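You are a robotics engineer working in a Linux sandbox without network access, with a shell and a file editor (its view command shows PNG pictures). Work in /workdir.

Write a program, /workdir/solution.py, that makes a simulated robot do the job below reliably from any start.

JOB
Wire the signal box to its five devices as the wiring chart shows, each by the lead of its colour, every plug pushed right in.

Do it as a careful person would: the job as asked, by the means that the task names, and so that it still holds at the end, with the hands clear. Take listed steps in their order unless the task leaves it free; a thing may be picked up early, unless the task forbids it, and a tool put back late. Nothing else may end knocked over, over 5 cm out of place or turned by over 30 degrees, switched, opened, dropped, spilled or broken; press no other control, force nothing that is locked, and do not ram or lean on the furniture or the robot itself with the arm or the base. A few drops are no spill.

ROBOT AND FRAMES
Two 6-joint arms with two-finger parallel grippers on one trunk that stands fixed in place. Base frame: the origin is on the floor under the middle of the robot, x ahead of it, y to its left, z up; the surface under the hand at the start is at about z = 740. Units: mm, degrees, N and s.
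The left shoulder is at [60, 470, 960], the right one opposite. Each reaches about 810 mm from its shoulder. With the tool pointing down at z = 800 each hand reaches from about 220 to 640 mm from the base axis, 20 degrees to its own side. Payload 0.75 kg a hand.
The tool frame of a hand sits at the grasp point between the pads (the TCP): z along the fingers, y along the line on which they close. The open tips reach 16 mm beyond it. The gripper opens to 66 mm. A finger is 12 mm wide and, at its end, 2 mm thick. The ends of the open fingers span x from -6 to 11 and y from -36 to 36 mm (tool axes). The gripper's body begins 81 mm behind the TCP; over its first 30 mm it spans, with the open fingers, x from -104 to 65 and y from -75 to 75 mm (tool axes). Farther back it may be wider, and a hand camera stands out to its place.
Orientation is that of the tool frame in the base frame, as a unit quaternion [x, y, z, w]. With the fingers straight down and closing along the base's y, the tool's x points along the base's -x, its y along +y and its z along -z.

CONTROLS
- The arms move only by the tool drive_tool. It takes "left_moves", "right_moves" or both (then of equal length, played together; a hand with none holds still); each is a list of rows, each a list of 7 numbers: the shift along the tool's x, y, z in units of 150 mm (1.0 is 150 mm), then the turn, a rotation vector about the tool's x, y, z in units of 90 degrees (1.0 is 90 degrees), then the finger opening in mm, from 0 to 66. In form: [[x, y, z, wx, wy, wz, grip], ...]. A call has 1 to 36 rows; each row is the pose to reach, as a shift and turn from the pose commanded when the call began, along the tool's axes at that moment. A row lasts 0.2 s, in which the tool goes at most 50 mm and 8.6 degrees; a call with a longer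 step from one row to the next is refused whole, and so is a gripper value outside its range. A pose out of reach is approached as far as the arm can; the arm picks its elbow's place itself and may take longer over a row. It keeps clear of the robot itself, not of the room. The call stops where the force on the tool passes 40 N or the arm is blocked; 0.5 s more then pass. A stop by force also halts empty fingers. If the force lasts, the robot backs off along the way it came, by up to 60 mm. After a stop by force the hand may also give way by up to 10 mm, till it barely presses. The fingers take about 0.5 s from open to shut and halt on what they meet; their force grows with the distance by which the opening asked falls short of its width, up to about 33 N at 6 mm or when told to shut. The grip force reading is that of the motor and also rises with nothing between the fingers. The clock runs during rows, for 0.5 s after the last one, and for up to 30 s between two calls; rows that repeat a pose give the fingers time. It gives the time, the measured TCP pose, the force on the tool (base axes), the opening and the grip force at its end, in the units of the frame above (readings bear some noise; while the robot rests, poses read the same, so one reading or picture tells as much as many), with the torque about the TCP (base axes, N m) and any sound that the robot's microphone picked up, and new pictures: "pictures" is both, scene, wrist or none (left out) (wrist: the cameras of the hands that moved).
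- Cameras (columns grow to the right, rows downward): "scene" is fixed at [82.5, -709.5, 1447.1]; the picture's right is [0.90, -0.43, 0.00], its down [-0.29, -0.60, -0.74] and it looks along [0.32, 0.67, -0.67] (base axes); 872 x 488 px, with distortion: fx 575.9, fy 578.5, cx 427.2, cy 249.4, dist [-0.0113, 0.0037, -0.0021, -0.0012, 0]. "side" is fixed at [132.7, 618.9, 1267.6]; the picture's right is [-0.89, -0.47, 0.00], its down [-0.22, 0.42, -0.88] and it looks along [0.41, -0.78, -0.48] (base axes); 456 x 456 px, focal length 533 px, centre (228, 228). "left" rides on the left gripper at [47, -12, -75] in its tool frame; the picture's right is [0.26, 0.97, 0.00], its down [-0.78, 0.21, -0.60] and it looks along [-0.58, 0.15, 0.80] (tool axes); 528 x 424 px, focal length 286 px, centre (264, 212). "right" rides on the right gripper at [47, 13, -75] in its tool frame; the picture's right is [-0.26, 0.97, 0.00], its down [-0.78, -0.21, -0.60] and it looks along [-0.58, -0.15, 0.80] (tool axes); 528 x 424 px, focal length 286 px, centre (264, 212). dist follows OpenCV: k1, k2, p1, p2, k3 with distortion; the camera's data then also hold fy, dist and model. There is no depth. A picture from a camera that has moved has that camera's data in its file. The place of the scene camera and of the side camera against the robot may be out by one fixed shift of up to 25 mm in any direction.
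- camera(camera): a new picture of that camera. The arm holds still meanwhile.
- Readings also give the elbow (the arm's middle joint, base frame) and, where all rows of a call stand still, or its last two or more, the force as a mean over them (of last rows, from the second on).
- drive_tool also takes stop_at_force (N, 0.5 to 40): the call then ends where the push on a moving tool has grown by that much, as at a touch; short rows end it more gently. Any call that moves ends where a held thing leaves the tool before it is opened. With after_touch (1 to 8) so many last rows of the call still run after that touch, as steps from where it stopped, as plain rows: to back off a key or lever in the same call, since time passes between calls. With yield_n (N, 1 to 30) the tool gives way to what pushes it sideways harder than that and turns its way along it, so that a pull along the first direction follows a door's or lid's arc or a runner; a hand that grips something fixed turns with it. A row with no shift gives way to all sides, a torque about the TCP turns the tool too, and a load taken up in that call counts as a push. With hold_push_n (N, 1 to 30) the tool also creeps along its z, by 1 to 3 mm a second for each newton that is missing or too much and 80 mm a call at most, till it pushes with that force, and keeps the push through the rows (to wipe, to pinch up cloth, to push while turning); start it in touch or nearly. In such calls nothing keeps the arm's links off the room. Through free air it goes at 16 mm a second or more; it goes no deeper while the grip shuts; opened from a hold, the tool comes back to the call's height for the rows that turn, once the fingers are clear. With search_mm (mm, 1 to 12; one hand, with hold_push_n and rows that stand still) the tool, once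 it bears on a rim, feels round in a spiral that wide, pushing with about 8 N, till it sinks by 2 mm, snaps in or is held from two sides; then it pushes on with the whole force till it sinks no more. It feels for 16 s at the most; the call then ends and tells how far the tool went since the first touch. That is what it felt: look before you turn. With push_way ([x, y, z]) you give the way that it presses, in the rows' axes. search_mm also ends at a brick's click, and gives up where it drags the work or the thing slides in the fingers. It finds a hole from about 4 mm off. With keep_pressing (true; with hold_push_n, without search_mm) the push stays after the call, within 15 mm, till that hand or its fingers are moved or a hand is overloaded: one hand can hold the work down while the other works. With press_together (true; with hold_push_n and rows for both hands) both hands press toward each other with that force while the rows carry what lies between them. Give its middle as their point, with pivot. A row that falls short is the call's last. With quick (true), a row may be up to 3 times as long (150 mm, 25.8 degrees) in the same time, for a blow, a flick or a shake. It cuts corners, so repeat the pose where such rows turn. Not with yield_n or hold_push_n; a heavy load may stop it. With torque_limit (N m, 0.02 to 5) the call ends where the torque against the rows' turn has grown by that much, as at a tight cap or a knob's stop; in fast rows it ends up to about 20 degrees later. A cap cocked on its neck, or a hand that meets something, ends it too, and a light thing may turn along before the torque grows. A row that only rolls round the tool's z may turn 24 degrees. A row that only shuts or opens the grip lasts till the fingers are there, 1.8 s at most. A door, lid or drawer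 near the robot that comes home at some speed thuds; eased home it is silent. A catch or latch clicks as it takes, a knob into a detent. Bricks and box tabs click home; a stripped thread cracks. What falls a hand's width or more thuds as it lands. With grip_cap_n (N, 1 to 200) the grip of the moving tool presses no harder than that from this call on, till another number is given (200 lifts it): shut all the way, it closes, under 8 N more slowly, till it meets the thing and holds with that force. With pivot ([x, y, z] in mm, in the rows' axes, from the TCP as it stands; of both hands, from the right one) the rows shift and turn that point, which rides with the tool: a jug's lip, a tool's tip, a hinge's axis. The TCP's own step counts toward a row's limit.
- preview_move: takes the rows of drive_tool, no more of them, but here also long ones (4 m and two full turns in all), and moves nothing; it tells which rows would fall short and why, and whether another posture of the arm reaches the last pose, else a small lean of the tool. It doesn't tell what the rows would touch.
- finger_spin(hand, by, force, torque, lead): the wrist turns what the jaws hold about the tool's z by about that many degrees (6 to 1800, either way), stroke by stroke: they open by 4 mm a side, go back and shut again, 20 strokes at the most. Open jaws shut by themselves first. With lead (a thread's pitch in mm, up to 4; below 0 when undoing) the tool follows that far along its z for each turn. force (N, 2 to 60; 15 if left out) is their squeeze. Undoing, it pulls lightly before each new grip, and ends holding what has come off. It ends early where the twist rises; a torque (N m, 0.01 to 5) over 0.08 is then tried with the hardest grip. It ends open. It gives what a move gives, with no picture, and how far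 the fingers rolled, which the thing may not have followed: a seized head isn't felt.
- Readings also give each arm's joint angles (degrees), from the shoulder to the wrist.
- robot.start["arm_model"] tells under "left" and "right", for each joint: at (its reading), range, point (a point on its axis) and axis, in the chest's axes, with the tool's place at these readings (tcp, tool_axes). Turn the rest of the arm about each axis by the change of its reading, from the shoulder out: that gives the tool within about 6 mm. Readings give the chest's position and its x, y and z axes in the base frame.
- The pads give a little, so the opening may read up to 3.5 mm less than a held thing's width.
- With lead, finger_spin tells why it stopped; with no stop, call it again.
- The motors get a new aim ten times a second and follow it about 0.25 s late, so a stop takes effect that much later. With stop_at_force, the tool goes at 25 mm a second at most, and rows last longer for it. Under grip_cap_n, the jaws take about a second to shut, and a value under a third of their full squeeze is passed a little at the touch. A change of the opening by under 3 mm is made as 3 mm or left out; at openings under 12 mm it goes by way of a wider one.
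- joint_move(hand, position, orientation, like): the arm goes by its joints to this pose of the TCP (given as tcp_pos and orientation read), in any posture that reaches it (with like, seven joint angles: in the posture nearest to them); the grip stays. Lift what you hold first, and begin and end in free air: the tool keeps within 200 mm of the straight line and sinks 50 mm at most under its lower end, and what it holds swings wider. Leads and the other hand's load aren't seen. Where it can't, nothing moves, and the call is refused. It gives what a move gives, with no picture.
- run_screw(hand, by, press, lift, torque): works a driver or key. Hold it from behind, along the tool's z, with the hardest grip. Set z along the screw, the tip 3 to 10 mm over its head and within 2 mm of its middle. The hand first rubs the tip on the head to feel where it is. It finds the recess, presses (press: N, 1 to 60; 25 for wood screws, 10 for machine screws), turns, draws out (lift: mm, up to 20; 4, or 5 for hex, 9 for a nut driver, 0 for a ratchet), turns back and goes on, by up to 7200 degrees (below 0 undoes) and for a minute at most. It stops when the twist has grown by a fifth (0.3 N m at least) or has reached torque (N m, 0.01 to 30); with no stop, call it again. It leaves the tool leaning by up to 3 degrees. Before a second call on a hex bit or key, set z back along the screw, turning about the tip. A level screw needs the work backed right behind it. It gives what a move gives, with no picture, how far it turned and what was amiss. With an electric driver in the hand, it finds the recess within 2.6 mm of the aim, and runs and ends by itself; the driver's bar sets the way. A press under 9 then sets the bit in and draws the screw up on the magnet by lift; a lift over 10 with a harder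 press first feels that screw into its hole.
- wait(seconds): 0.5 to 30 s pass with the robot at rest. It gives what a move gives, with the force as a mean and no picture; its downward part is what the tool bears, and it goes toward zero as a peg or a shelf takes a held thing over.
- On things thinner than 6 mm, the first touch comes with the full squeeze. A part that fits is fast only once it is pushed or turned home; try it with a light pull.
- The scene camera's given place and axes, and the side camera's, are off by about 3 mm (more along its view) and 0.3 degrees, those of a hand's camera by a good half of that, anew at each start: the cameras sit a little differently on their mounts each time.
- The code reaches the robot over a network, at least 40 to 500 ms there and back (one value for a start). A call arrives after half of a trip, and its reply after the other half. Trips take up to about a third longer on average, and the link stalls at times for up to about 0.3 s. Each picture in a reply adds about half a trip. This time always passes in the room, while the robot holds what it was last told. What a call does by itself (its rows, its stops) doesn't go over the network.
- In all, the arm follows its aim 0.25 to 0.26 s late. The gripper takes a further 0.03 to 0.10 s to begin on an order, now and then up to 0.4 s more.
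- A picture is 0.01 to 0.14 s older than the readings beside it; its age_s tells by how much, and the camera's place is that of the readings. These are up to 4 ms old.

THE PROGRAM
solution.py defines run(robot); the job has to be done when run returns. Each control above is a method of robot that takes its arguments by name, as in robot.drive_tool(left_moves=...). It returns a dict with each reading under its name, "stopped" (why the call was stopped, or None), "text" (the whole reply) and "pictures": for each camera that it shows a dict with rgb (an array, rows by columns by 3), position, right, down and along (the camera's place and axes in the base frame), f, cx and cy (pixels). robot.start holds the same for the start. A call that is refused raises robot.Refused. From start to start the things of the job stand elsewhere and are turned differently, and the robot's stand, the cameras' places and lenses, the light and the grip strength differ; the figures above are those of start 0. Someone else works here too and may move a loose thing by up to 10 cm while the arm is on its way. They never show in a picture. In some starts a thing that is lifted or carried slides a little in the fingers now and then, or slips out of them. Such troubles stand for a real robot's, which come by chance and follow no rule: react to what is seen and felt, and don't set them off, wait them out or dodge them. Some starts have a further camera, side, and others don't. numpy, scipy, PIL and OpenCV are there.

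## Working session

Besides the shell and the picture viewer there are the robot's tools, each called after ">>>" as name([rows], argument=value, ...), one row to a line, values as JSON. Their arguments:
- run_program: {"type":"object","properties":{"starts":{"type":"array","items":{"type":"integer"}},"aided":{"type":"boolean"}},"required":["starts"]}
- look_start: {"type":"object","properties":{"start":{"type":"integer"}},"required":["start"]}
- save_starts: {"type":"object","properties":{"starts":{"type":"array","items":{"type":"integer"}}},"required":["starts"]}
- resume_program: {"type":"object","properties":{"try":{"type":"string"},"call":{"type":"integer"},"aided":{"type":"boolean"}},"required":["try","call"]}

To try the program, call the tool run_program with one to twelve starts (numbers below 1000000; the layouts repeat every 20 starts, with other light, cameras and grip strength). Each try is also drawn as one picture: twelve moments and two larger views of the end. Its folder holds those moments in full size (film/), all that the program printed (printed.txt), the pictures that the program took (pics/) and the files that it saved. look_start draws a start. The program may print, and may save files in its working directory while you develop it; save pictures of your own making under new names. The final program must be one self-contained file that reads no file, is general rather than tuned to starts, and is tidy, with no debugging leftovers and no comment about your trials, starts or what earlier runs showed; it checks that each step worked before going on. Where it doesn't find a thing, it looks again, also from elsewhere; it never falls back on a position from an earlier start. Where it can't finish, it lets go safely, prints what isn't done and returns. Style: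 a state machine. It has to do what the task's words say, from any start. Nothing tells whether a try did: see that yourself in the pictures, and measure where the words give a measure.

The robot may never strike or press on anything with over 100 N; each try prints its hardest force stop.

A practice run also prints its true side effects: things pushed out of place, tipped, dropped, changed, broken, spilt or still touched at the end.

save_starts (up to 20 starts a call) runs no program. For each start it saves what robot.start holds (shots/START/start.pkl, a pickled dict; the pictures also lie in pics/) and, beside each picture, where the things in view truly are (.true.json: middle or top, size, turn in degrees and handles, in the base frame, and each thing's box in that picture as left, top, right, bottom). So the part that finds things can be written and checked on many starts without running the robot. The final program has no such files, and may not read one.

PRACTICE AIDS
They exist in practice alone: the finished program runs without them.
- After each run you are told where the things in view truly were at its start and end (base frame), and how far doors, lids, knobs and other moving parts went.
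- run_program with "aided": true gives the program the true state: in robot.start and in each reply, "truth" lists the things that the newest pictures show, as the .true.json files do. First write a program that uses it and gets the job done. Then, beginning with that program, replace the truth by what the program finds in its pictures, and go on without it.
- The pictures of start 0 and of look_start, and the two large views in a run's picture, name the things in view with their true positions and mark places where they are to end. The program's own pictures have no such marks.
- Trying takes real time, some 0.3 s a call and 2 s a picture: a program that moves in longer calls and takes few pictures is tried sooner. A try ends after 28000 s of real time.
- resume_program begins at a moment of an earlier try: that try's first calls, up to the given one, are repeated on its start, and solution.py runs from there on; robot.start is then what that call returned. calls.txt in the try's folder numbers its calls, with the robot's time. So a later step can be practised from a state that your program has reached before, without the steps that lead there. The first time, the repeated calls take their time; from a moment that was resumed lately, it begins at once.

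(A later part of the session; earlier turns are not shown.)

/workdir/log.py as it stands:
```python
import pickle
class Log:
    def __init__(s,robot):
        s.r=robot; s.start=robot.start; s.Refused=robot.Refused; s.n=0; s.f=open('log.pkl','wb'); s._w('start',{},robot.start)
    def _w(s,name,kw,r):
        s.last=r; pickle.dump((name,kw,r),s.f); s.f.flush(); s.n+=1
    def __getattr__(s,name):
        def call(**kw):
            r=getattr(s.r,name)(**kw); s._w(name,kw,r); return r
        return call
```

```bash
cd /workdir && cat mk.sh && wc -l src/*.py solution.py && cat src/f_job.py
```

```text
#!/bin/sh
cd /workdir; if [ "$1" = final ]; then cat src/*.py > solution.py; else cat src/*.py log.py dev.py $1 > solution.py; fi; python -m py_compile solution.py && wc -l solution.py
   149 src/a_head.py
   251 src/b_row.py
   270 src/c_plug.py
    46 src/d_chart.py
   108 src/e_arm.py
   481 src/f_job.py
  1367 solution.py
  2672 total
# ------------------------------------------------------------------ the job

OUTLOOKS = {  # x, y, z, heading and tilt of the hand
    'left': [(400, 200, 900, 0, 10), (400, 60, 930, -15, 5), (430, 110, 860, -5, 20)],
    'right': [(400, -420, 900, 0, 10), (400, -270, 930, 15, 5), (400, -130, 890, 10, 15), (335, -140, 1010, 5, 22)]}
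CHART_OUTLOOKS = [(370, -130, 1000, 15, 22), (370, -130, 1000, -5, 22), (400, -90, 1020, 25, 25), (400, -190, 1020, -10, 25)]
RESTS = {'left': (330, 330, 1000, 0, 10), 'right': (330, -420, 1000, 0, 10)}
TILTS = (20, 24, 13, 30, 5, -8, -20)
ROLL = 20.0             # about the pin, toward the shoulder, for a socket that is else too far
FINGER_REACH = 18.5     # of the closed tips below the grasp point
HAND_CORNERS = np.array([(x, side * y, z) for x, y, z in ((-104, 25, -81), (65, 25, -81), (0, 75, -81), (-6, 16, 18))
                         for side in (-1, 1)])
PROBES = np.array([(0, y, z) for y in np.linspace(-4, 4, 21) for z in np.linspace(-6, 6, 31)])
TRIES = 10


def grasp_pose(plug, tilt, where=BODY):
    R = plug.axes @ hand_axes(0, tilt)
    return plug.along(where) + R[:, 2] * (FINGER_REACH - PLUG_HALF) / (R[:, 2] @ plug.axes[:, 2]), R


def outlook_pose(outlook):
    return np.array(outlook[:3], float), hand_axes(*outlook[3:])


class Job:
    """The state machine: each state does one step, checks it and returns the next state."""

    def __init__(self, robot):
        self.robot = robot
        self.arms = [Arm(robot, 'left'), Arm(robot, 'right')]
        self.row, self.bench = Row(self.arms), Bench()
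        self.wanted, self.seated = {}, set()        # the colour for each socket; the sockets that are done
        self.ways = {}                              # the arm, tilt and roll with which each socket is served
        self.count = Counter()
        self.arm = self.arms[0]                     # the arm at work; the other one rests
        self.plug = self.socket = None              # the task in hand
        self.keep_off = []                          # courses of leads from which the plug is to be taken away
        self.where = self.tilt = self.spot = None   # how it is gripped, and where it is to be laid
        self.held = self.hole = None                # the plug in the hand's frame; the socket's mouth

    def run(self):
        state = self.survey
        while state:
            try:
                state = state()
            except (Trouble, self.robot.Refused):
                state = self.recover if self.again('trouble', 60) else None
        self.finish()

    # ---- helpers

    def again(self, what, limit):
        """Counts a try; tells whether it is within the limit."""
        self.count[what] += 1
        return self.count[what] <= limit

    def once(self, what, socket):
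        """Whether this is asked for the first time since the socket was last tried."""
        return self.again((what, socket, self.count[socket]), 1)

    def use(self, arm):
        if arm is not self.arm:
            self.arm.move(*outlook_pose(RESTS[self.arm.side]))
            self.arm = arm

    def look(self, p, R):
        self.arm.opening = WIDE
        return self.arm.move(p, R, picture=True)

    def study(self, view):
        """Improves the calibration and the knowledge of the table by a view."""
        self.row.measure(view)
        self.row.adjust((1, .5))
        self.bench.note(view, self.row.face, {self.wanted[s] for s in self.open_sockets()}, [self.home(s) for s in self.wanted])
        return view

    def open_sockets(self):
        return [s for s in self.wanted if s not in self.seated]

    def home(self, socket, roll=0):
        """The plug as it sits when right in."""
        return Plug(self.wanted[socket], self.row.socket(socket) - X * (PLUG_TIP - PIN_LENGTH), turn(X * roll))

    def tasks(self):
        """The loose plug for each open socket; a lead's ends keep their order, so that it makes no loop."""
        tasks = {}
        for colour in HUES:
            sockets = [s for s in self.open_sockets() if self.wanted[s] == colour]
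            plugs = self.bench.best(colour, len(sockets))
            apart = np.subtract.outer([p.middle[1] for p in plugs], [self.row.socket(s)[1] for s in sockets])
            tasks.update((sockets[j], plugs[i]) for i, j in zip(*linear_sum_assignment(apart ** 2)))
        return tasks

    def arms_for(self, point):
        """Both arms, the nearer first."""
        return sorted(self.arms, key=lambda arm: abs(arm.chain.points[1, 1] - point[1]))

    def clear_of_row(self, p, R):
        """Whether the hand keeps off the housings, their knobs and the lamp's tower."""
        x, y, z = (p + HAND_CORNERS @ R.T - [self.row.face, self.row.y['LAMP'], TABLE]).T
        return np.all((x < -3) | (x < 22) & (z > 86) | (z > np.where(np.abs(y) < 55, 163, 116)))

    def tilt_for(self, arm, plugs, where=BODY):
        """A tilt at which the arm can hold a plug in all these poses, or None."""
        for tilt in TILTS:
            poses = [grasp_pose(plug, tilt, where) for plug in plugs]
            if all(self.clear_of_row(p, R) and arm.reaches(p, R) and arm.reaches(p - 80 * R[:, 2], R) for p, R in poses):
                return tilt
        return None

    def way_for(self, plugs, socket, arms):
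        """An arm, tilt and roll by which a plug in any of these poses gets to the socket, or None."""
        y = self.row.socket(socket)[1]
        for roll, arm in ((roll, arm) for roll in (0, ROLL) for arm in arms):
            side = np.sign(arm.chain.points[1, 1] - y)
            if not (roll and any(0 < side * (self.row.socket(s)[1] - y) < 60 for s in self.wanted)):
                tilt = self.tilt_for(arm, plugs + [self.home(socket, -side * roll)])
                if tilt:
                    return arm, tilt, -side * roll
        return None

    def hindrance(self, plug, where):
        """How far leads and other plugs are in the way of the fingers; up to 1 they are not."""
        fingers = [plug.along(where) + side * 13 * plug.axes[:, 1] for side in (-1, 1)]
        pins = [other.along(along) for other in self.bench.plugs if other is not plug and other.sure for along in (7, 17)]
        return max(1, plug.pinching[where] / .07 + sum(overhang(self.home(s), plug.along(where)) for s in self.seated) / 4
                   + 2 * any(np.linalg.norm(pin - finger) < 10 for pin in pins for finger in fingers))

    def hindered(self, plug):
        return plug.crossed or self.hindrance(plug, BODY) > 1

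    def holding(self):
        return self.arm.opening == SHUT and self.arm.width > (12 if self.where == BODY else .8)

    def check_hold(self):
        if not self.holding():
            raise Trouble('the plug has slipped out')

    def steer(self, tip, force=0, **options):
        """Brings the pin's end to a place with the plug square to the row, pushing it on with a force."""
        R = turn(X * self.ways[self.socket][2]) @ self.held.axes.T
        return self.arm.move(tip - R @ self.held.along(PLUG_TIP), R, press=(force * X, tip) if force else None, **options)

    def tip(self):
        """The pin's end, counted from the socket's mouth."""
        return self.held.carried(*self.arm.pose()).along(PLUG_TIP) - self.hole

    def gap(self, socket):
        """Looks how far the plug stands out of the socket; None if none is seen there."""
        arm, tilt, roll = self.ways[socket]
        self.use(arm)
        home = self.home(socket, roll)
        p, R = grasp_pose(home, tilt)
        patch = Patch(self.study(self.look(p - 80 * R[:, 2] - 15 * X, R)), home, covered=0)
        guess = max((home.moved(np.r_[-out, np.zeros(5)]) for out in (0, 4, 8)), key=patch.score)
        plug = patch.fit(guess, (5, 1, .5, 0, 1, 3))
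        own, bare, _ = patch.shares(plug)
        return home.middle[0] - plug.middle[0] if own > .5 and bare < .25 else None

    def judge(self, socket, snapped):
        """Notes whether the socket is done; returns the state that pushes again if that is in doubt."""
        self.seated.discard(socket)
        gap = self.gap(socket)
        if gap is not None and gap < 1 and (snapped or self.count[socket, 'pushes']):
            self.seated.add(socket)
        elif gap is not None and self.again((socket, 'pushes'), 6):
            _, self.tilt, roll = self.ways[socket]
            self.socket, self.plug = socket, self.home(socket, roll).moved(np.r_[-max(gap, 0), np.zeros(5)])
            return self.regrasp
        return None

    def close_on(self, plug):
        """Sets the fingers astride the plug and closes them; tells whether they hold it alone."""
        arm, (p, R) = self.arm, grasp_pose(plug, self.tilt, self.where)
        arm.opening = NARROW
        for back in (45, 28, 18, 4):
            arm.move(p - back * R[:, 2], R, step=15.)
        if isinstance(plug, Find):
            arm.move(p, R, press=(-4 * Z, p))
            arm.relax()
        else:
            arm.move(p, R)
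        if (p - arm.pose()[0]) @ R[:, 2] < 8:
            arm.grip(SHUT)
        at, axes = arm.pose()
        middle = plug.middle + axes[:, 1] * ((at - plug.along(self.where)) @ axes[:, 1])
        self.held = Plug(plug.colour, middle, axes @ R.T @ plug.axes).within(at, axes)
        arm.snapped = False
        return self.holding() and arm.width < 16.8

    # ---- states

    def survey(self):
        """Finds the box and the devices and calibrates both arms on them."""
        if not self.again('survey', 4):
            return None
        shift = (self.count['survey'] - 1) * np.array([-12, 20 * (-1) ** self.count['survey'], 10, 0, 0])
        for arm in self.arms:
            self.use(arm)
            for outlook in OUTLOOKS[arm.side]:
                self.row.search(self.look(*outlook_pose(outlook + shift)))
        if not self.row.y:
            return self.survey
        self.row.calibrate()
        if len(self.row.y) < len(UNITS):
            for view in self.row.views:
                self.row.search(view, calibrated=True)
            self.row.calibrate()
        fitting = [sum((self.row.misses(v) < 1.5).sum() for v in self.row.views if v.arm is arm) for arm in self.arms]
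        if len(self.row.y) < len(UNITS) or min(fitting) < 15:
            return self.survey
        for view in self.row.views:
            self.bench.note(view, self.row.face, set(HUES), [])
        return self.learn_wiring

    def learn_wiring(self):
        """Reads the chart, from further places if need be."""
        votes, view = {}, self.row.views[-1]
        for outlook in CHART_OUTLOOKS + [None]:
            read_chart(view, self.row.face, votes)
            wiring = wiring_from(votes)
            if wiring:
                self.wanted = {socket: colour for colour, sockets in wiring.items() for socket in sockets}
                return self.choose
            view = outlook and self.look(*outlook_pose(outlook))
        return None

    def choose(self):
        """Picks the next socket; a plug that its lead would cover is first taken out of the way."""
        sockets = [s for s in self.open_sockets() if self.count[s] < TRIES]
        tasks = {s: plug for s, plug in self.tasks().items() if s in sockets}
        for self.socket in sockets:
            self.plug = tasks.get(self.socket)
            if self.plug and not self.plug.sure and self.once('peer', self.socket):
                return self.peer
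            if not (self.plug and self.plug.sure) and self.once('search', self.socket):
                return self.search
        if not tasks:
            self.count.update({s: 2 for s in sockets})
            return self.choose if sockets else self.inspect
        sequence, done = Sequence({s: self.home(s) for s in self.wanted}, tasks, self.bench.bends), frozenset(self.seated)
        first = min(tasks, key=lambda s: sequence.after(s, done)[0] + .3 * self.count[s]
                    + .3 * self.hindered(tasks[s]) + (not tasks[s].sure))
        order = sequence.after(first, done)[1]
        self.socket, self.keep_off = first, []
        for i, socket in enumerate(order):
            plug, stages = tasks[socket], (done | {first}, done | set(order[:i]))
            if (i and min(sequence.risk(socket, stage) for stage in stages) > sequence.risk(socket, done) + .6
                    and plug.sure and not self.hindered(plug) and not self.count[socket, 'shifts']):
                self.socket = socket
                self.keep_off = [sequence.course(colour, stage) for stage in stages
                                 for colour, pair in sequence.pairs.items() if pair & stage and colour != plug.colour]
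                break
        self.plug = tasks[self.socket]
        return self.approach

    def search(self):
        """Looks over the table for a missing plug, from other places each time."""
        colour = self.wanted[self.socket]
        middle = np.mean([self.row.socket(s)[1] for s in self.wanted if self.wanted[s] == colour])
        x, z, heading = [(350, 930, 0), (420, 880, 20), (300, 900, -20)][self.count[self.socket, 'searches'] % 3]
        self.count[self.socket, 'searches'] += 1
        for y in sorted(range(-520, 300, 115), key=lambda y: abs(y - middle)):
            self.use(self.arms_for((x, y))[0])
            self.study(self.look(*outlook_pose((x, y, z, heading, 5))))
            if sum(p.sure for p in self.bench.best(colour, 2)) >= sum(self.wanted[s] == colour for s in self.open_sockets()):
                break
        return self.choose

    def peer(self):
        """Looks at a half hidden plug from its sides."""
        plug, arm = self.plug, self.arms_for(self.plug.middle)[0]
        for heading in (35, -35):
            aside = Plug(plug.colour, plug.middle, turn(Z * heading))
            tilt = self.tilt_for(arm, [aside], CABLE)
            if tilt:
                self.use(arm)
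                p, R = grasp_pose(aside, tilt, CABLE)
                self.study(self.look(p - 95 * R[:, 2], R))
        return self.choose

    def approach(self):
        """Takes a close look at the plug, along the way that the fingers will go."""
        plug, socket, arms = self.plug, self.socket, self.arms_for(self.row.socket(self.socket))
        way = self.way_for([plug], socket, arms)
        options = ((arm, where, self.tilt_for(arm, [plug], where)) for where in HOLDS for arm in ([way[0]] if way else arms))
        arm, where, tilt = next((option for option in options if option[2]), (None,) * 3)
        if arm is None or not self.again((socket, 'looks', self.count[socket]), 6):
            self.bench.forget(plug)
            self.count[socket] += 1
            return self.choose
        self.use(arm)
        p, R = grasp_pose(plug, tilt, where)
        view = self.study(self.look(p - 85 * R[:, 2], R))
        self.bench.forget(plug)
        seen = [p for p in self.bench.plugs if p.colour == plug.colour and p.view is view
                and np.linalg.norm(p.middle - plug.middle) < 25]
        self.plug = next((p for p in seen if p.sure), None)
        if self.plug:
            return self.plan if abs(wrap(self.plug.heading - plug.heading)) < 25 else self.choose
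        patch = Patch(view, plug)
        self.plug = Find(patch.fit(plug, (2, 2, 0, 0, 0, 5)), patch)
        if not self.plug.likely:
            return self.choose
        self.plug.sure = plug.sure
        self.bench.plugs = [self.plug] + [p for p in self.bench.plugs if p not in seen]
        return self.plan

    def plan(self):
        """Decides between taking the plug to its socket and laying it at a better place first."""
        arm, plug, socket = self.arm, self.plug, self.socket
        way = self.way_for([plug], socket, [arm])
        if way and not self.keep_off and (not self.hindered(plug) or self.count[socket, 'shifts'] % 4 == 3):
            self.ways[socket], self.tilt, self.where, self.spot = way, way[1], BODY, None
            return self.grasp
        self.count[socket, 'shifts'] += 1
        self.count[socket] += self.count[socket, 'shifts'] > 6
        for where in sorted(HOLDS, key=lambda where: self.hindrance(plug, where) + 2 * self.count[socket, where]):
            for spot in self.bench.spots(plug, self.row.face, self.keep_off) if self.tilt_for(arm, [plug], where) else ():
                self.tilt = self.tilt_for(arm, [spot, plug], where)
                strays = [spot.moved(np.array([0, 10, 0, 0, 0, -20]) * side) for side in (-1, 1)]
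                if self.tilt and self.way_for(strays, socket, self.arms):
                    self.where, self.spot = where, spot
                    return self.grasp
        self.count[socket] += 1
        return self.choose

    def grasp(self):
        """Takes the plug up from the table, drawing it out first from under what hinders it."""
        arm, plug, hindered = self.arm, self.plug, self.hindered(self.plug)
        self.bench.forget(plug)
        self.count[self.socket, self.where] += hindered
        if not self.close_on(plug):
            self.count[self.socket] += 1
            return self.let_go
        if hindered and self.where != NUT:
            p, R = arm.pose()
            arm.move(p + 4 * Z, R)
            arm.move(p + 4 * Z - 30 * plug.axes[:, 0], R, step=10.)
        arm.back_off(70)
        self.check_hold()
        return self.carry if self.spot is None else self.lay_down

    def lay_down(self):
        """Lays the plug on the chosen spot."""
        R = self.spot.axes @ self.held.axes.T
        p = self.spot.middle - R @ self.held.middle
        for height in (65, 20, 6):
            self.arm.move(p + height * Z, R, step=25.)
        self.arm.move(p, R, press=(-2 * Z, p))
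        return self.let_go

    def let_go(self):
        """Opens the fingers, rises and looks at what lies there."""
        self.arm.relax()
        self.arm.grip(NARROW)
        p, R = self.arm.pose()
        above = p + R[:, 2] * (TABLE + 130 - p[2]) / R[2, 2]
        self.arm.move((p + above) / 2, R, step=20.)
        self.study(self.look(above, R))
        return self.choose

    def carry(self):
        """Brings the plug before its socket, over the leads already plugged."""
        self.count[self.socket] += 1
        self.count['aims'] = self.count[self.socket, 'pushes'] = 0
        self.steer(self.row.socket(self.socket) + (-40, 0, 35), step=25.)
        self.check_hold()
        return self.aim

    def aim(self):
        """Measures the plug in the fingers, against two backgrounds, and the socket."""
        self.count['aims'] += 1
        socket = self.row.socket(self.socket)
        if self.count['aims'] > 1:
            self.steer(socket - 26 * X, step=10.)
        aside = 12 * (-1) ** (self.count['aims'] + 1) * np.sign(self.arm.chain.points[1, 1] - socket[1])
        other = self.steer(socket + (-36, aside, 32), step=15., picture=True)
        view = self.steer(socket - 26 * X, step=15., picture=True)
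        self.check_hold()
        self.row.measure(view)
        self.row.adjust((1, .5))
        self.hole = self.row.socket_seen(self.socket, view)
        view.keep_common(other)
        expected = self.held.carried(view.hand, view.hand_axes)
        patch = Patch(view, expected, covered=0)
        plug = patch.fit(expected, (3, 2, 1, 0, 2, 4))
        if self.count['aims'] > 1 or np.linalg.norm(plug.middle - expected.middle) > 3:
            plug = patch.fit(plug, (6, 2, 4, 0, 6, 4))
        self.held = plug.within(view.hand, view.hand_axes)
        gripped = view.hand + view.hand_axes[:, 2] * (FINGER_REACH - PLUG_HALF) - plug.along(BODY)
        if patch.shares(plug)[0] < .75 or np.linalg.norm(gripped) > 8 or self.count['aims'] > 2:
            return self.put_aside
        return self.feel

    def feel(self):
        """Tries the pin at the socket; each time it meets the face, the likeliest place left comes next."""
        chance = np.exp(-((PROBES / (1, 1.3, 1.8)) ** 2).sum(1) / 2 / self.count['aims'])
        slant = X + .25 * Y * np.sign(self.arm.chain.points[1, 1] - self.hole[1])    # keeps the waist turning one way
        for _ in range(7 * self.count['aims']):
            offset = PROBES[chance.argmax()]
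            for depth in (-15, -9, -4, 3):
                self.steer(self.hole + offset + depth * slant, step=6.)
            self.check_hold()
            for force in (6, 11):
                self.steer(self.hole + offset + (self.tip()[0] + 1) * X, force)
                if self.tip()[0] > 4:
                    return self.push
            for place, weight in ((self.tip(), .95), (offset, .4)):
                chance *= 1 - weight * np.exp(-(np.linalg.norm((PROBES - place)[:, 1:], axis=1) / 1.3) ** 3)
        return self.aim

    def push(self):
        """Pushes the plug along its axis, harder by steps, until it snaps home."""
        line = self.tip() * (Y + Z)
        try:
            for force in (12, 16, 20, 23, 26, 29):
                if not self.arm.snapped:
                    self.steer(self.hole + line + (self.tip()[0] + 1) * X, force)
        except Trouble:
            pass
        return self.release

    def release(self):
        """Lets go of the plug and looks whether it is right in."""
        self.arm.relax()
        self.arm.grip(NARROW)
        self.arm.back_off(45)
        return self.judge(self.socket, self.arm.snapped) or self.choose

    def regrasp(self):
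        """Takes a new hold on a plug that stands out of its socket."""
        self.where, self.hole = BODY, self.row.socket(self.socket)
        return self.push if self.close_on(self.plug) else self.release

    def put_aside(self):
        """Takes the plug away from the row to lay it down."""
        p, R = self.arm.pose()
        self.arm.move(p - X * max(0, p[0] - self.row.face + 70), R, step=10.)
        self.arm.move(np.r_[self.arm.pose()[0][:2], max(p[2], TABLE + 85)], R)
        for self.spot in self.bench.spots(self.held.carried(*self.arm.pose()), self.row.face):
            R = self.spot.axes @ self.held.axes.T
            if self.arm.reaches(self.spot.middle - R @ self.held.middle, R):
                return self.lay_down
        return self.let_go

    def recover(self):
        """Frees the hand after a step that went wrong."""
        self.arm.relax()
        if not self.wanted:
            self.arm.back_off(40)
            return self.survey
        return self.put_aside if self.holding() and self.held and self.once('aside', self.socket) else self.let_go

    def inspect(self):
        """Looks once more at every plug, since later leads may have pulled at it."""
        if not self.again('inspect', 8):
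            return None
        for socket in sorted(self.seated, key=lambda s: self.row.socket(s)[1], reverse=self.arm is self.arms[0]):
            state = self.judge(socket, True)
            if socket not in self.seated:
                return state or self.choose
        return None

    def finish(self):
        """Clears the hands and tells what is not done."""
        try:
            self.arm.grip(max(self.arm.opening, NARROW))
            self.arm.back_off(30)
            self.arm.move(*outlook_pose(RESTS[self.arm.side]))
        except (Trouble, self.robot.Refused) as trouble:
            print('The hand could not go back to its rest: %s' % trouble)
        if not self.wanted:
            print('Not done: nothing is wired, as the box, the devices or the chart could not be made out.')
        for socket in self.open_sockets():
            print('Not done: the %s lead is not plugged into %s.' % (self.wanted[socket], socket))


def run(robot):
    Job(robot).run()
```

```bash
cd /workdir && cat src/a_head.py src/e_arm.py dev.py log.py
```

```text
"""Wires the signal box to its five devices as the wiring chart shows.

The hand cameras find the box, the devices, the chart and the plugs. The lettering and sockets of
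the bolted row also serve to calibrate both arms, whose readings are degrees off. Units: mm, degrees, N.
"""
from collections import Counter
from functools import lru_cache

import cv2
import numpy as np
from scipy.optimize import linear_sum_assignment, minimize

X, Y, Z = np.eye(3)
TABLE = 740.0
HUES = {'red': 358, 'orange': 26, 'yellow': 46, 'green': 148, 'blue': 218}
DEVICES = ('DOOR', 'CHUCK', 'AIR', 'LAMP', 'STOP')
PORTS = ('1', '2', '3', '4', '5')
WIDE, NARROW, SHUT = 66.0, 26.0, 0.0     # finger openings


# ------------------------------------------------------------------ geometry

def turn(vector):
    """Rotation matrix of a rotation vector."""
    return cv2.Rodrigues(np.radians(np.asarray(vector, float)))[0]


def turn_vector(matrix):
    return np.degrees(cv2.Rodrigues(matrix)[0].ravel())


def from_quaternion(quaternion):
    v, w = np.array(quaternion[:3], float), quaternion[3]
    size = max(np.linalg.norm(v), 1e-9)
    return turn(v / size * 2 * np.degrees(np.arctan2(size, w)))


def nearest_rotation(matrix):
    u, _, vt = np.linalg.svd(matrix)
    return u @ vt


def wrap(angle):
    return (angle + 180) % 360 - 180


def hand_axes(heading, tilt):
    """Tool axes with the fingers down, their tips swung forward along the heading by the tilt."""
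    return turn(Z * heading) @ turn(Y * (180 - tilt))


class Chain:
    """Kinematics of one arm."""
    JOINTS = [0, 1, 3, 4, 5, 6]

    def __init__(self, start, side):
        model, chest = start['arm_model'][side], np.array(start['chest position'])
        axes = np.array(model['axis'])[self.JOINTS]
        self.axes = axes / np.linalg.norm(axes, axis=1, keepdims=True)
        self.points = np.array(model['point'])[self.JOINTS] + chest
        self.at = np.array(model['at'])[self.JOINTS]
        self.range = np.array(model['range'])[self.JOINTS]
        self.tcp = np.array(model['tcp']) + chest
        self.tool = nearest_rotation(np.array(model['tool_axes']).T)

    def forward(self, q):
        """The tool's place and axes, and each joint's point and axis."""
        R, t, points, axes = np.eye(3), np.zeros(3), np.empty((6, 3)), np.empty((6, 3))
        for i in range(6):
            points[i], axes[i] = R @ self.points[i] + t, R @ self.axes[i]
            R = R @ turn(self.axes[i] * (q[i] - self.at[i]))
            t = points[i] - R @ self.points[i]
        return R @ self.tcp + t, R @ self.tool, points, axes

    def inverse(self, p, R, q):
        """The joint angles near q that give this pose, or None."""
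        q = np.array(q, float)
        for _ in range(60):
            at, axes_now, points, axes = self.forward(q)
            error = np.r_[p - at, 3 * turn_vector(R @ axes_now.T)]
            if np.abs(error).max() < .01:
                return q
            J = np.r_[np.radians(np.cross(axes, at - points)).T, 3 * axes.T]
            step = np.linalg.solve(J.T @ J + 1e-3 * np.eye(6), J.T @ error)
            q += step * min(1, 12 / np.abs(step).max())
        return None


# ------------------------------------------------------------------ pictures

class View:
    """One picture of a hand camera, placed by the arm's calibration."""

    def __init__(self, arm, picture):
        self.arm, self.q, self.rgb = arm, arm.q.copy(), picture['rgb']
        self.gray = cv2.cvtColor(self.rgb, cv2.COLOR_RGB2GRAY).astype(np.float32)
        self.value = self.rgb.max(2).astype(np.float32)
        self.f, self.centre = picture['f'], np.array([picture['cx'], picture['cy']]) - .5
        p, R = arm.chain.forward(self.q)[:2]
        self.mount_axes = R.T @ nearest_rotation(np.array([picture[k] for k in ('right', 'down', 'along')]).T)
        self.mount = R.T @ (np.array(picture['position']) - p)
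        self.sightings = []
        self.place()
        self.split_colours()

    def place(self):
        arm = self.arm
        p, self.hand_axes, points, self.joint_axes = arm.chain.forward(self.q + arm.joint_error)
        self.hand, self.joint_points = p + arm.stand_error, points + arm.stand_error
        self.t = self.hand + self.hand_axes @ (self.mount + arm.mount_error)
        self.R = self.hand_axes @ self.mount_axes @ turn(arm.aim_error)

    def project(self, points):
        d = (np.asarray(points) - self.t) @ self.R
        return self.f * d[..., :2] / np.maximum(d[..., 2:], 1) + self.centre

    def sees(self, point, margin=8):
        u, v = self.project(point)
        h, w = self.gray.shape
        return (point - self.t) @ self.R[:, 2] > 20 and margin < u < w - margin and margin < v < h - margin

    def flatten(self, image, middle, right, down, width, height):
        """The image as it lies on a plane; right and down are the steps of one pixel there."""
        corner = middle - right * (width - 1) / 2 - down * (height - 1) / 2
        K = np.array([[self.f, 0, self.centre[0]], [0, self.f, self.centre[1]], [0, 0, 1]])
        H = K @ self.R.T @ np.c_[right, down, corner - self.t]
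        flat = cv2.warpPerspective(image, H, (width, height), flags=cv2.INTER_LINEAR | cv2.WARP_INVERSE_MAP)
        flat[H[2, 0] * np.arange(width) + H[2, 1] * np.arange(height)[:, None] + H[2, 2] < 10] = 0
        return flat

    def split_colours(self):
        """Sets how far each pixel is of each lead's colour, and how far it is dark like the fingers."""
        rgb = self.rgb.astype(np.float32)
        low = rgb[:rgb.shape[0] // 3].reshape(-1, 3)[::7]
        plain = low[(low.min(1) > .5 * low.max(1)) & (low.max(1) > .6 * np.percentile(low.max(1), 85))]
        table = np.median(plain if len(plain) > 50 else low, axis=0)
        hue, saturation, value = cv2.split(cv2.cvtColor(rgb / np.maximum(table, 1), cv2.COLOR_RGB2HSV))
        strong = np.clip((saturation - .22) / .26, 0, 1) * np.clip((saturation * value - .05) / .06, 0, 1)
        apart = np.array([np.abs(wrap(hue - h)) for h in HUES.values()])
        nearest = np.where(apart.min(0) < 35, apart.argmin(0), -1)
        self.tint = {name: strong * (nearest == i) for i, name in enumerate(HUES)}
        self.coloured, self.chroma = sum(self.tint.values()), saturation * value
        self.dark = np.clip((.42 - value) / .12, 0, 1) * (1 - self.coloured)

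    def keep_common(self, other):
        """Keeps only colour that another view has at the same pixels: that of a thing in the fingers."""
        self.tint = {name: np.minimum(tint, other.tint[name]) for name, tint in self.tint.items()}


# ------------------------------------------------------------------ the arms

class Trouble(Exception):
    """A step did not work."""


class Arm:
    """One arm, moved by its true pose. Its joints are springs with friction, so the order has to lead them."""
    STIFFNESS = np.array([3, 4.6, 5, 1.2, 2.6, .3])     # N m for each degree of lead
    SLACK = np.array([.15, 1.2, .45, 0, 0, 0])          # the lead that friction takes up

    def __init__(self, robot, side):
        self.robot, self.side, self.chain = robot, side, Chain(robot.start, side)
        self.errors = np.zeros(15)
        self.joint_error, self.mount_error, self.aim_error, self.stand_error = np.split(self.errors, [6, 9, 12])
        self.sag, self.way = np.array([0, -.5, 0, 0, 0, 0]), np.zeros(6)
        self.opening, self.snapped = WIDE, False
        self.read(robot.start)
        self.order = self.chain.forward(self.q)[:2]

    def read(self, reply):
        side = self.side
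        angles = np.array(reply[side + '_joint angles'])[Chain.JOINTS]
        q = self.chain.inverse(np.array(reply[side + '_tcp_pos']), from_quaternion(reply[side + '_orientation']), angles)
        self.q = angles if q is None or np.abs(q - angles).max() > 3 else q
        self.width = reply[side + '_gripper_width']
        self.snapped |= any(line.startswith('heard') and 'snap' in line for line in reply.get('text', '').split('\n'))

    def pose(self):
        p, R = self.chain.forward(self.q + self.joint_error)[:2]
        return p + self.stand_error, R

    def joints_for(self, p, R, near):
        q = self.chain.inverse(p - self.stand_error, R, near + self.joint_error)
        return None if q is None else q - self.joint_error

    def reaches(self, p, R):
        """Whether it has this pose with elbow and wrist well bent."""
        wrist = p - 200 * R[:, 2] - self.chain.points[1]
        if np.linalg.norm(wrist) > 606:
            return False
        waist, heading = np.degrees([np.arctan2(wrist[1], wrist[0]), np.arctan2(-R[0, 1], R[1, 1])]) * self.chain.axes[0, 2]
        q = self.joints_for(p, R, np.array([waist, 30, 90, 0, 50, waist - heading]))
        return bool(q is not None and q[2] > 33 and q[4] > 10 and abs(q[3]) < 80
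                    and (q > self.chain.range[:, 0] + 4).all() and (q < self.chain.range[:, 1] - 4).all())

    def drive(self, poses, picture=False):
        """Plays orders, given as poses are read; returns a view if a picture is asked for."""
        p0, R0 = self.order
        rows = [np.r_[R0.T @ (p - p0) / 150, turn_vector(R0.T @ R) / 90, self.opening].tolist() for p, R in poses]
        reply = self.robot.drive_tool(pictures='wrist' if picture else 'none', **{self.side + '_moves': rows})
        self.read(reply)
        self.order = poses[-1]
        if reply['stopped']:
            self.order = self.chain.forward(self.q)[:2]
            raise Trouble('the %s arm was %s' % (self.side, reply['stopped']))
        return View(self, reply['pictures'][self.side]) if picture else None

    def grip(self, opening):
        """Sets the fingers and waits until they rest."""
        self.opening, start = opening, self.width
        for _ in range(4):
            before = self.width
            self.drive([self.order] * 2)
            if abs(self.width - opening) < 2 or abs(self.width - before) < .4 < abs(self.width - start):
                break

    def move(self, p, R, press=None, step=35., picture=False):
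        """Goes straight to a true pose; press is a force that the hand is to exert there, and its point."""
        before, (p0, R0) = self.q, self.pose()
        goal = self.joints_for(p, R, before)
        if goal is None:
            raise Trouble('a place is out of reach')
        at, _, points, axes = self.chain.forward(goal)
        J = np.radians(np.cross(axes, at - points)).T
        ending = np.linalg.lstsq(np.r_[J, axes.T], np.r_[p - p0, turn_vector(R @ R0.T)], rcond=1e-3)[0]
        self.way = np.where(np.abs(ending) > .04, np.sign(ending), self.way)
        lead = self.sag + self.SLACK * self.way
        if press:
            force, point = press
            lead = lead + np.cross(axes, at + point - p - points) @ force / 1000 / self.STIFFNESS
        view = self.glide(before + lead, goal + lead, step, picture)
        if not press:
            went = ((self.q - before) * self.way > .1)[:3]
            self.sag[:3] += .7 * went * np.clip(np.linalg.solve(J[:, :3], p - self.pose()[0]), -.8, .8)
        return view

    def glide(self, first, last, step, picture):
        """Orders a straight line between the poses of two sets of joint angles."""
        poses, (p0, R0) = [], self.order
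        for (p, R), stride in ((self.chain.forward(first)[:2], 45.), (self.chain.forward(last)[:2], step)):
            spin = turn_vector(R @ R0.T)
            n = int(max(min(np.linalg.norm(p - p0) / stride, 28), np.linalg.norm(spin) / 8)) + 1
            poses += [(p0 + s * (p - p0), turn(s * spin) @ R0) for s in np.arange(1, n + 1) / n]
            p0, R0 = p, R
        return self.drive(poses + poses[-1:] * (1 + picture), picture)

    def relax(self):
        """Stops pressing and leaves every joint in the middle of its slack."""
        self.way = np.zeros(6)
        self.glide(self.q + self.sag, self.q + self.sag, 45., False)

    def back_off(self, distance, picture=False):
        """Draws the fingers back along their own direction."""
        p, R = self.pose()
        return self.move(p - distance * R[:, 2], R, step=20., picture=picture)




# ---- development tracing
import time as _time, traceback as _tb, builtins as _b
np.set_printoptions(precision=1, suppress=True, linewidth=200, sign=' ')
TRACE = []
_out = open('states.txt', 'w')
def say(*a): _b.print(*a, file=_out); _out.flush()
def _force(a): return np.array(a.robot.last[a.side + '_ft_force'])
def _wrap_state(name):
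    f = getattr(Job, name)
    def g(self, *a):
        n0, t0 = self.robot.n, _time.process_time()
        try:
            r = f(self, *a)
        except Exception as e:
            say('%3d %s TROUBLE %r' % (self.robot.n - 1, name, e))
            if not isinstance(e, Trouble): print(_tb.format_exc())
            raise
        a = self.arm; x = ''; nxt = r and r.__name__
        if name == 'survey': x = '%s %s' % (self.row.face, [(p.colour[0], *np.int32(p.middle[:2]).tolist(), int(p.heading), int(p.sure)) for p in self.bench.plugs])
        if name == 'learn_wiring': x = str(self.wanted)
        if name in ('choose', 'approach') and self.plug and nxt in ('approach', 'plan', 'peer'): x = '%s->%s %s %.0f own %.2f%s%s%s pinch %s' % (self.plug.colour, self.socket, np.int32(self.plug.middle[:2]), self.plug.heading, self.plug.own, '' if self.plug.sure else ' UNSURE', ' CROSSED' * bool(self.plug.crossed), ' AHEAD' * bool(self.keep_off), np.int32(np.array(list(self.plug.pinching.values())) * 100))
        if nxt == 'search': x = self.socket
        if name == 'plan': x = 'tilt %s where %s ' % (self.tilt, self.where) + ('spot %s %.0f' % (self.spot.middle[:2], self.spot.heading) if self.spot else 'roll %s' % self.ways.get(self.socket, [0] * 3)[2])
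        if name in ('grasp', 'regrasp'): x = 'w %.1f' % a.width
        if name == 'aim': x = 'hole %s held %s %s' % ((self.hole - self.row.socket(self.socket))[1:], self.held.middle, turn_vector(hand_axes(0, self.tilt) @ self.held.axes))
        if name in ('feel', 'push'): x = 'tip %s F %s snap %s' % (self.tip(), _force(a), a.snapped)
        say('%3d %s %-8s %2dc %4.1fs > %s  %s' % (self.robot.n - 1, a.side[0], name, self.robot.n - n0, _time.process_time() - t0, nxt, x))
        return r
    g.__name__ = name
    setattr(Job, name, g)
for _n in 'survey learn_wiring choose search peer approach plan grasp lay_down let_go carry aim feel push release regrasp put_aside recover inspect'.split():
    _wrap_state(_n)
_gap = Job.gap
def _g(self, s):
    r = _gap(self, s); say('      gap', s, r if r is None else round(r, 1)); return r
Job.gap = _g
_move = Arm.move
def _m(self, p, R, press=None, step=35., picture=False):
    p0 = self.pose()[0]
    r = _move(self, p, R, press, step, picture); at, Ra = self.pose()
    TRACE.append(dict(n=self.robot.n - 1, side=self.side, p0=p0, p=p, e=at - p, er=turn_vector(Ra @ R.T), F=_force(self), press=press and press[0], way=self.way.copy(), sag=self.sag.copy(), q=self.q, snap=self.snapped, w=self.width,
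                      tip=JOB.tip() if JOB.held is not None and JOB.hole is not None else None, socket=JOB.socket, errors=self.errors.copy(), face=JOB.row.face, ys=dict(JOB.row.y)))
    return r
Arm.move = _m
def run(robot):
    global JOB
    JOB = Job(Log(robot))
    try: JOB.run()
    finally:
        pickle.dump(TRACE, open('trace.pkl', 'wb')); say('END', sorted(JOB.seated)); print('END', len(JOB.seated), JOB.robot.n, 'calls')
import pickle
class Log:
    def __init__(s,robot):
        s.r=robot; s.start=robot.start; s.Refused=robot.Refused; s.n=0; s.f=open('log.pkl','wb'); s._w('start',{},robot.start)
    def _w(s,name,kw,r):
        s.last=r; pickle.dump((name,kw,r),s.f); s.f.flush(); s.n+=1
    def __getattr__(s,name):
        def call(**kw):
            r=getattr(s.r,name)(**kw); s._w(name,kw,r); return r
        return call
```

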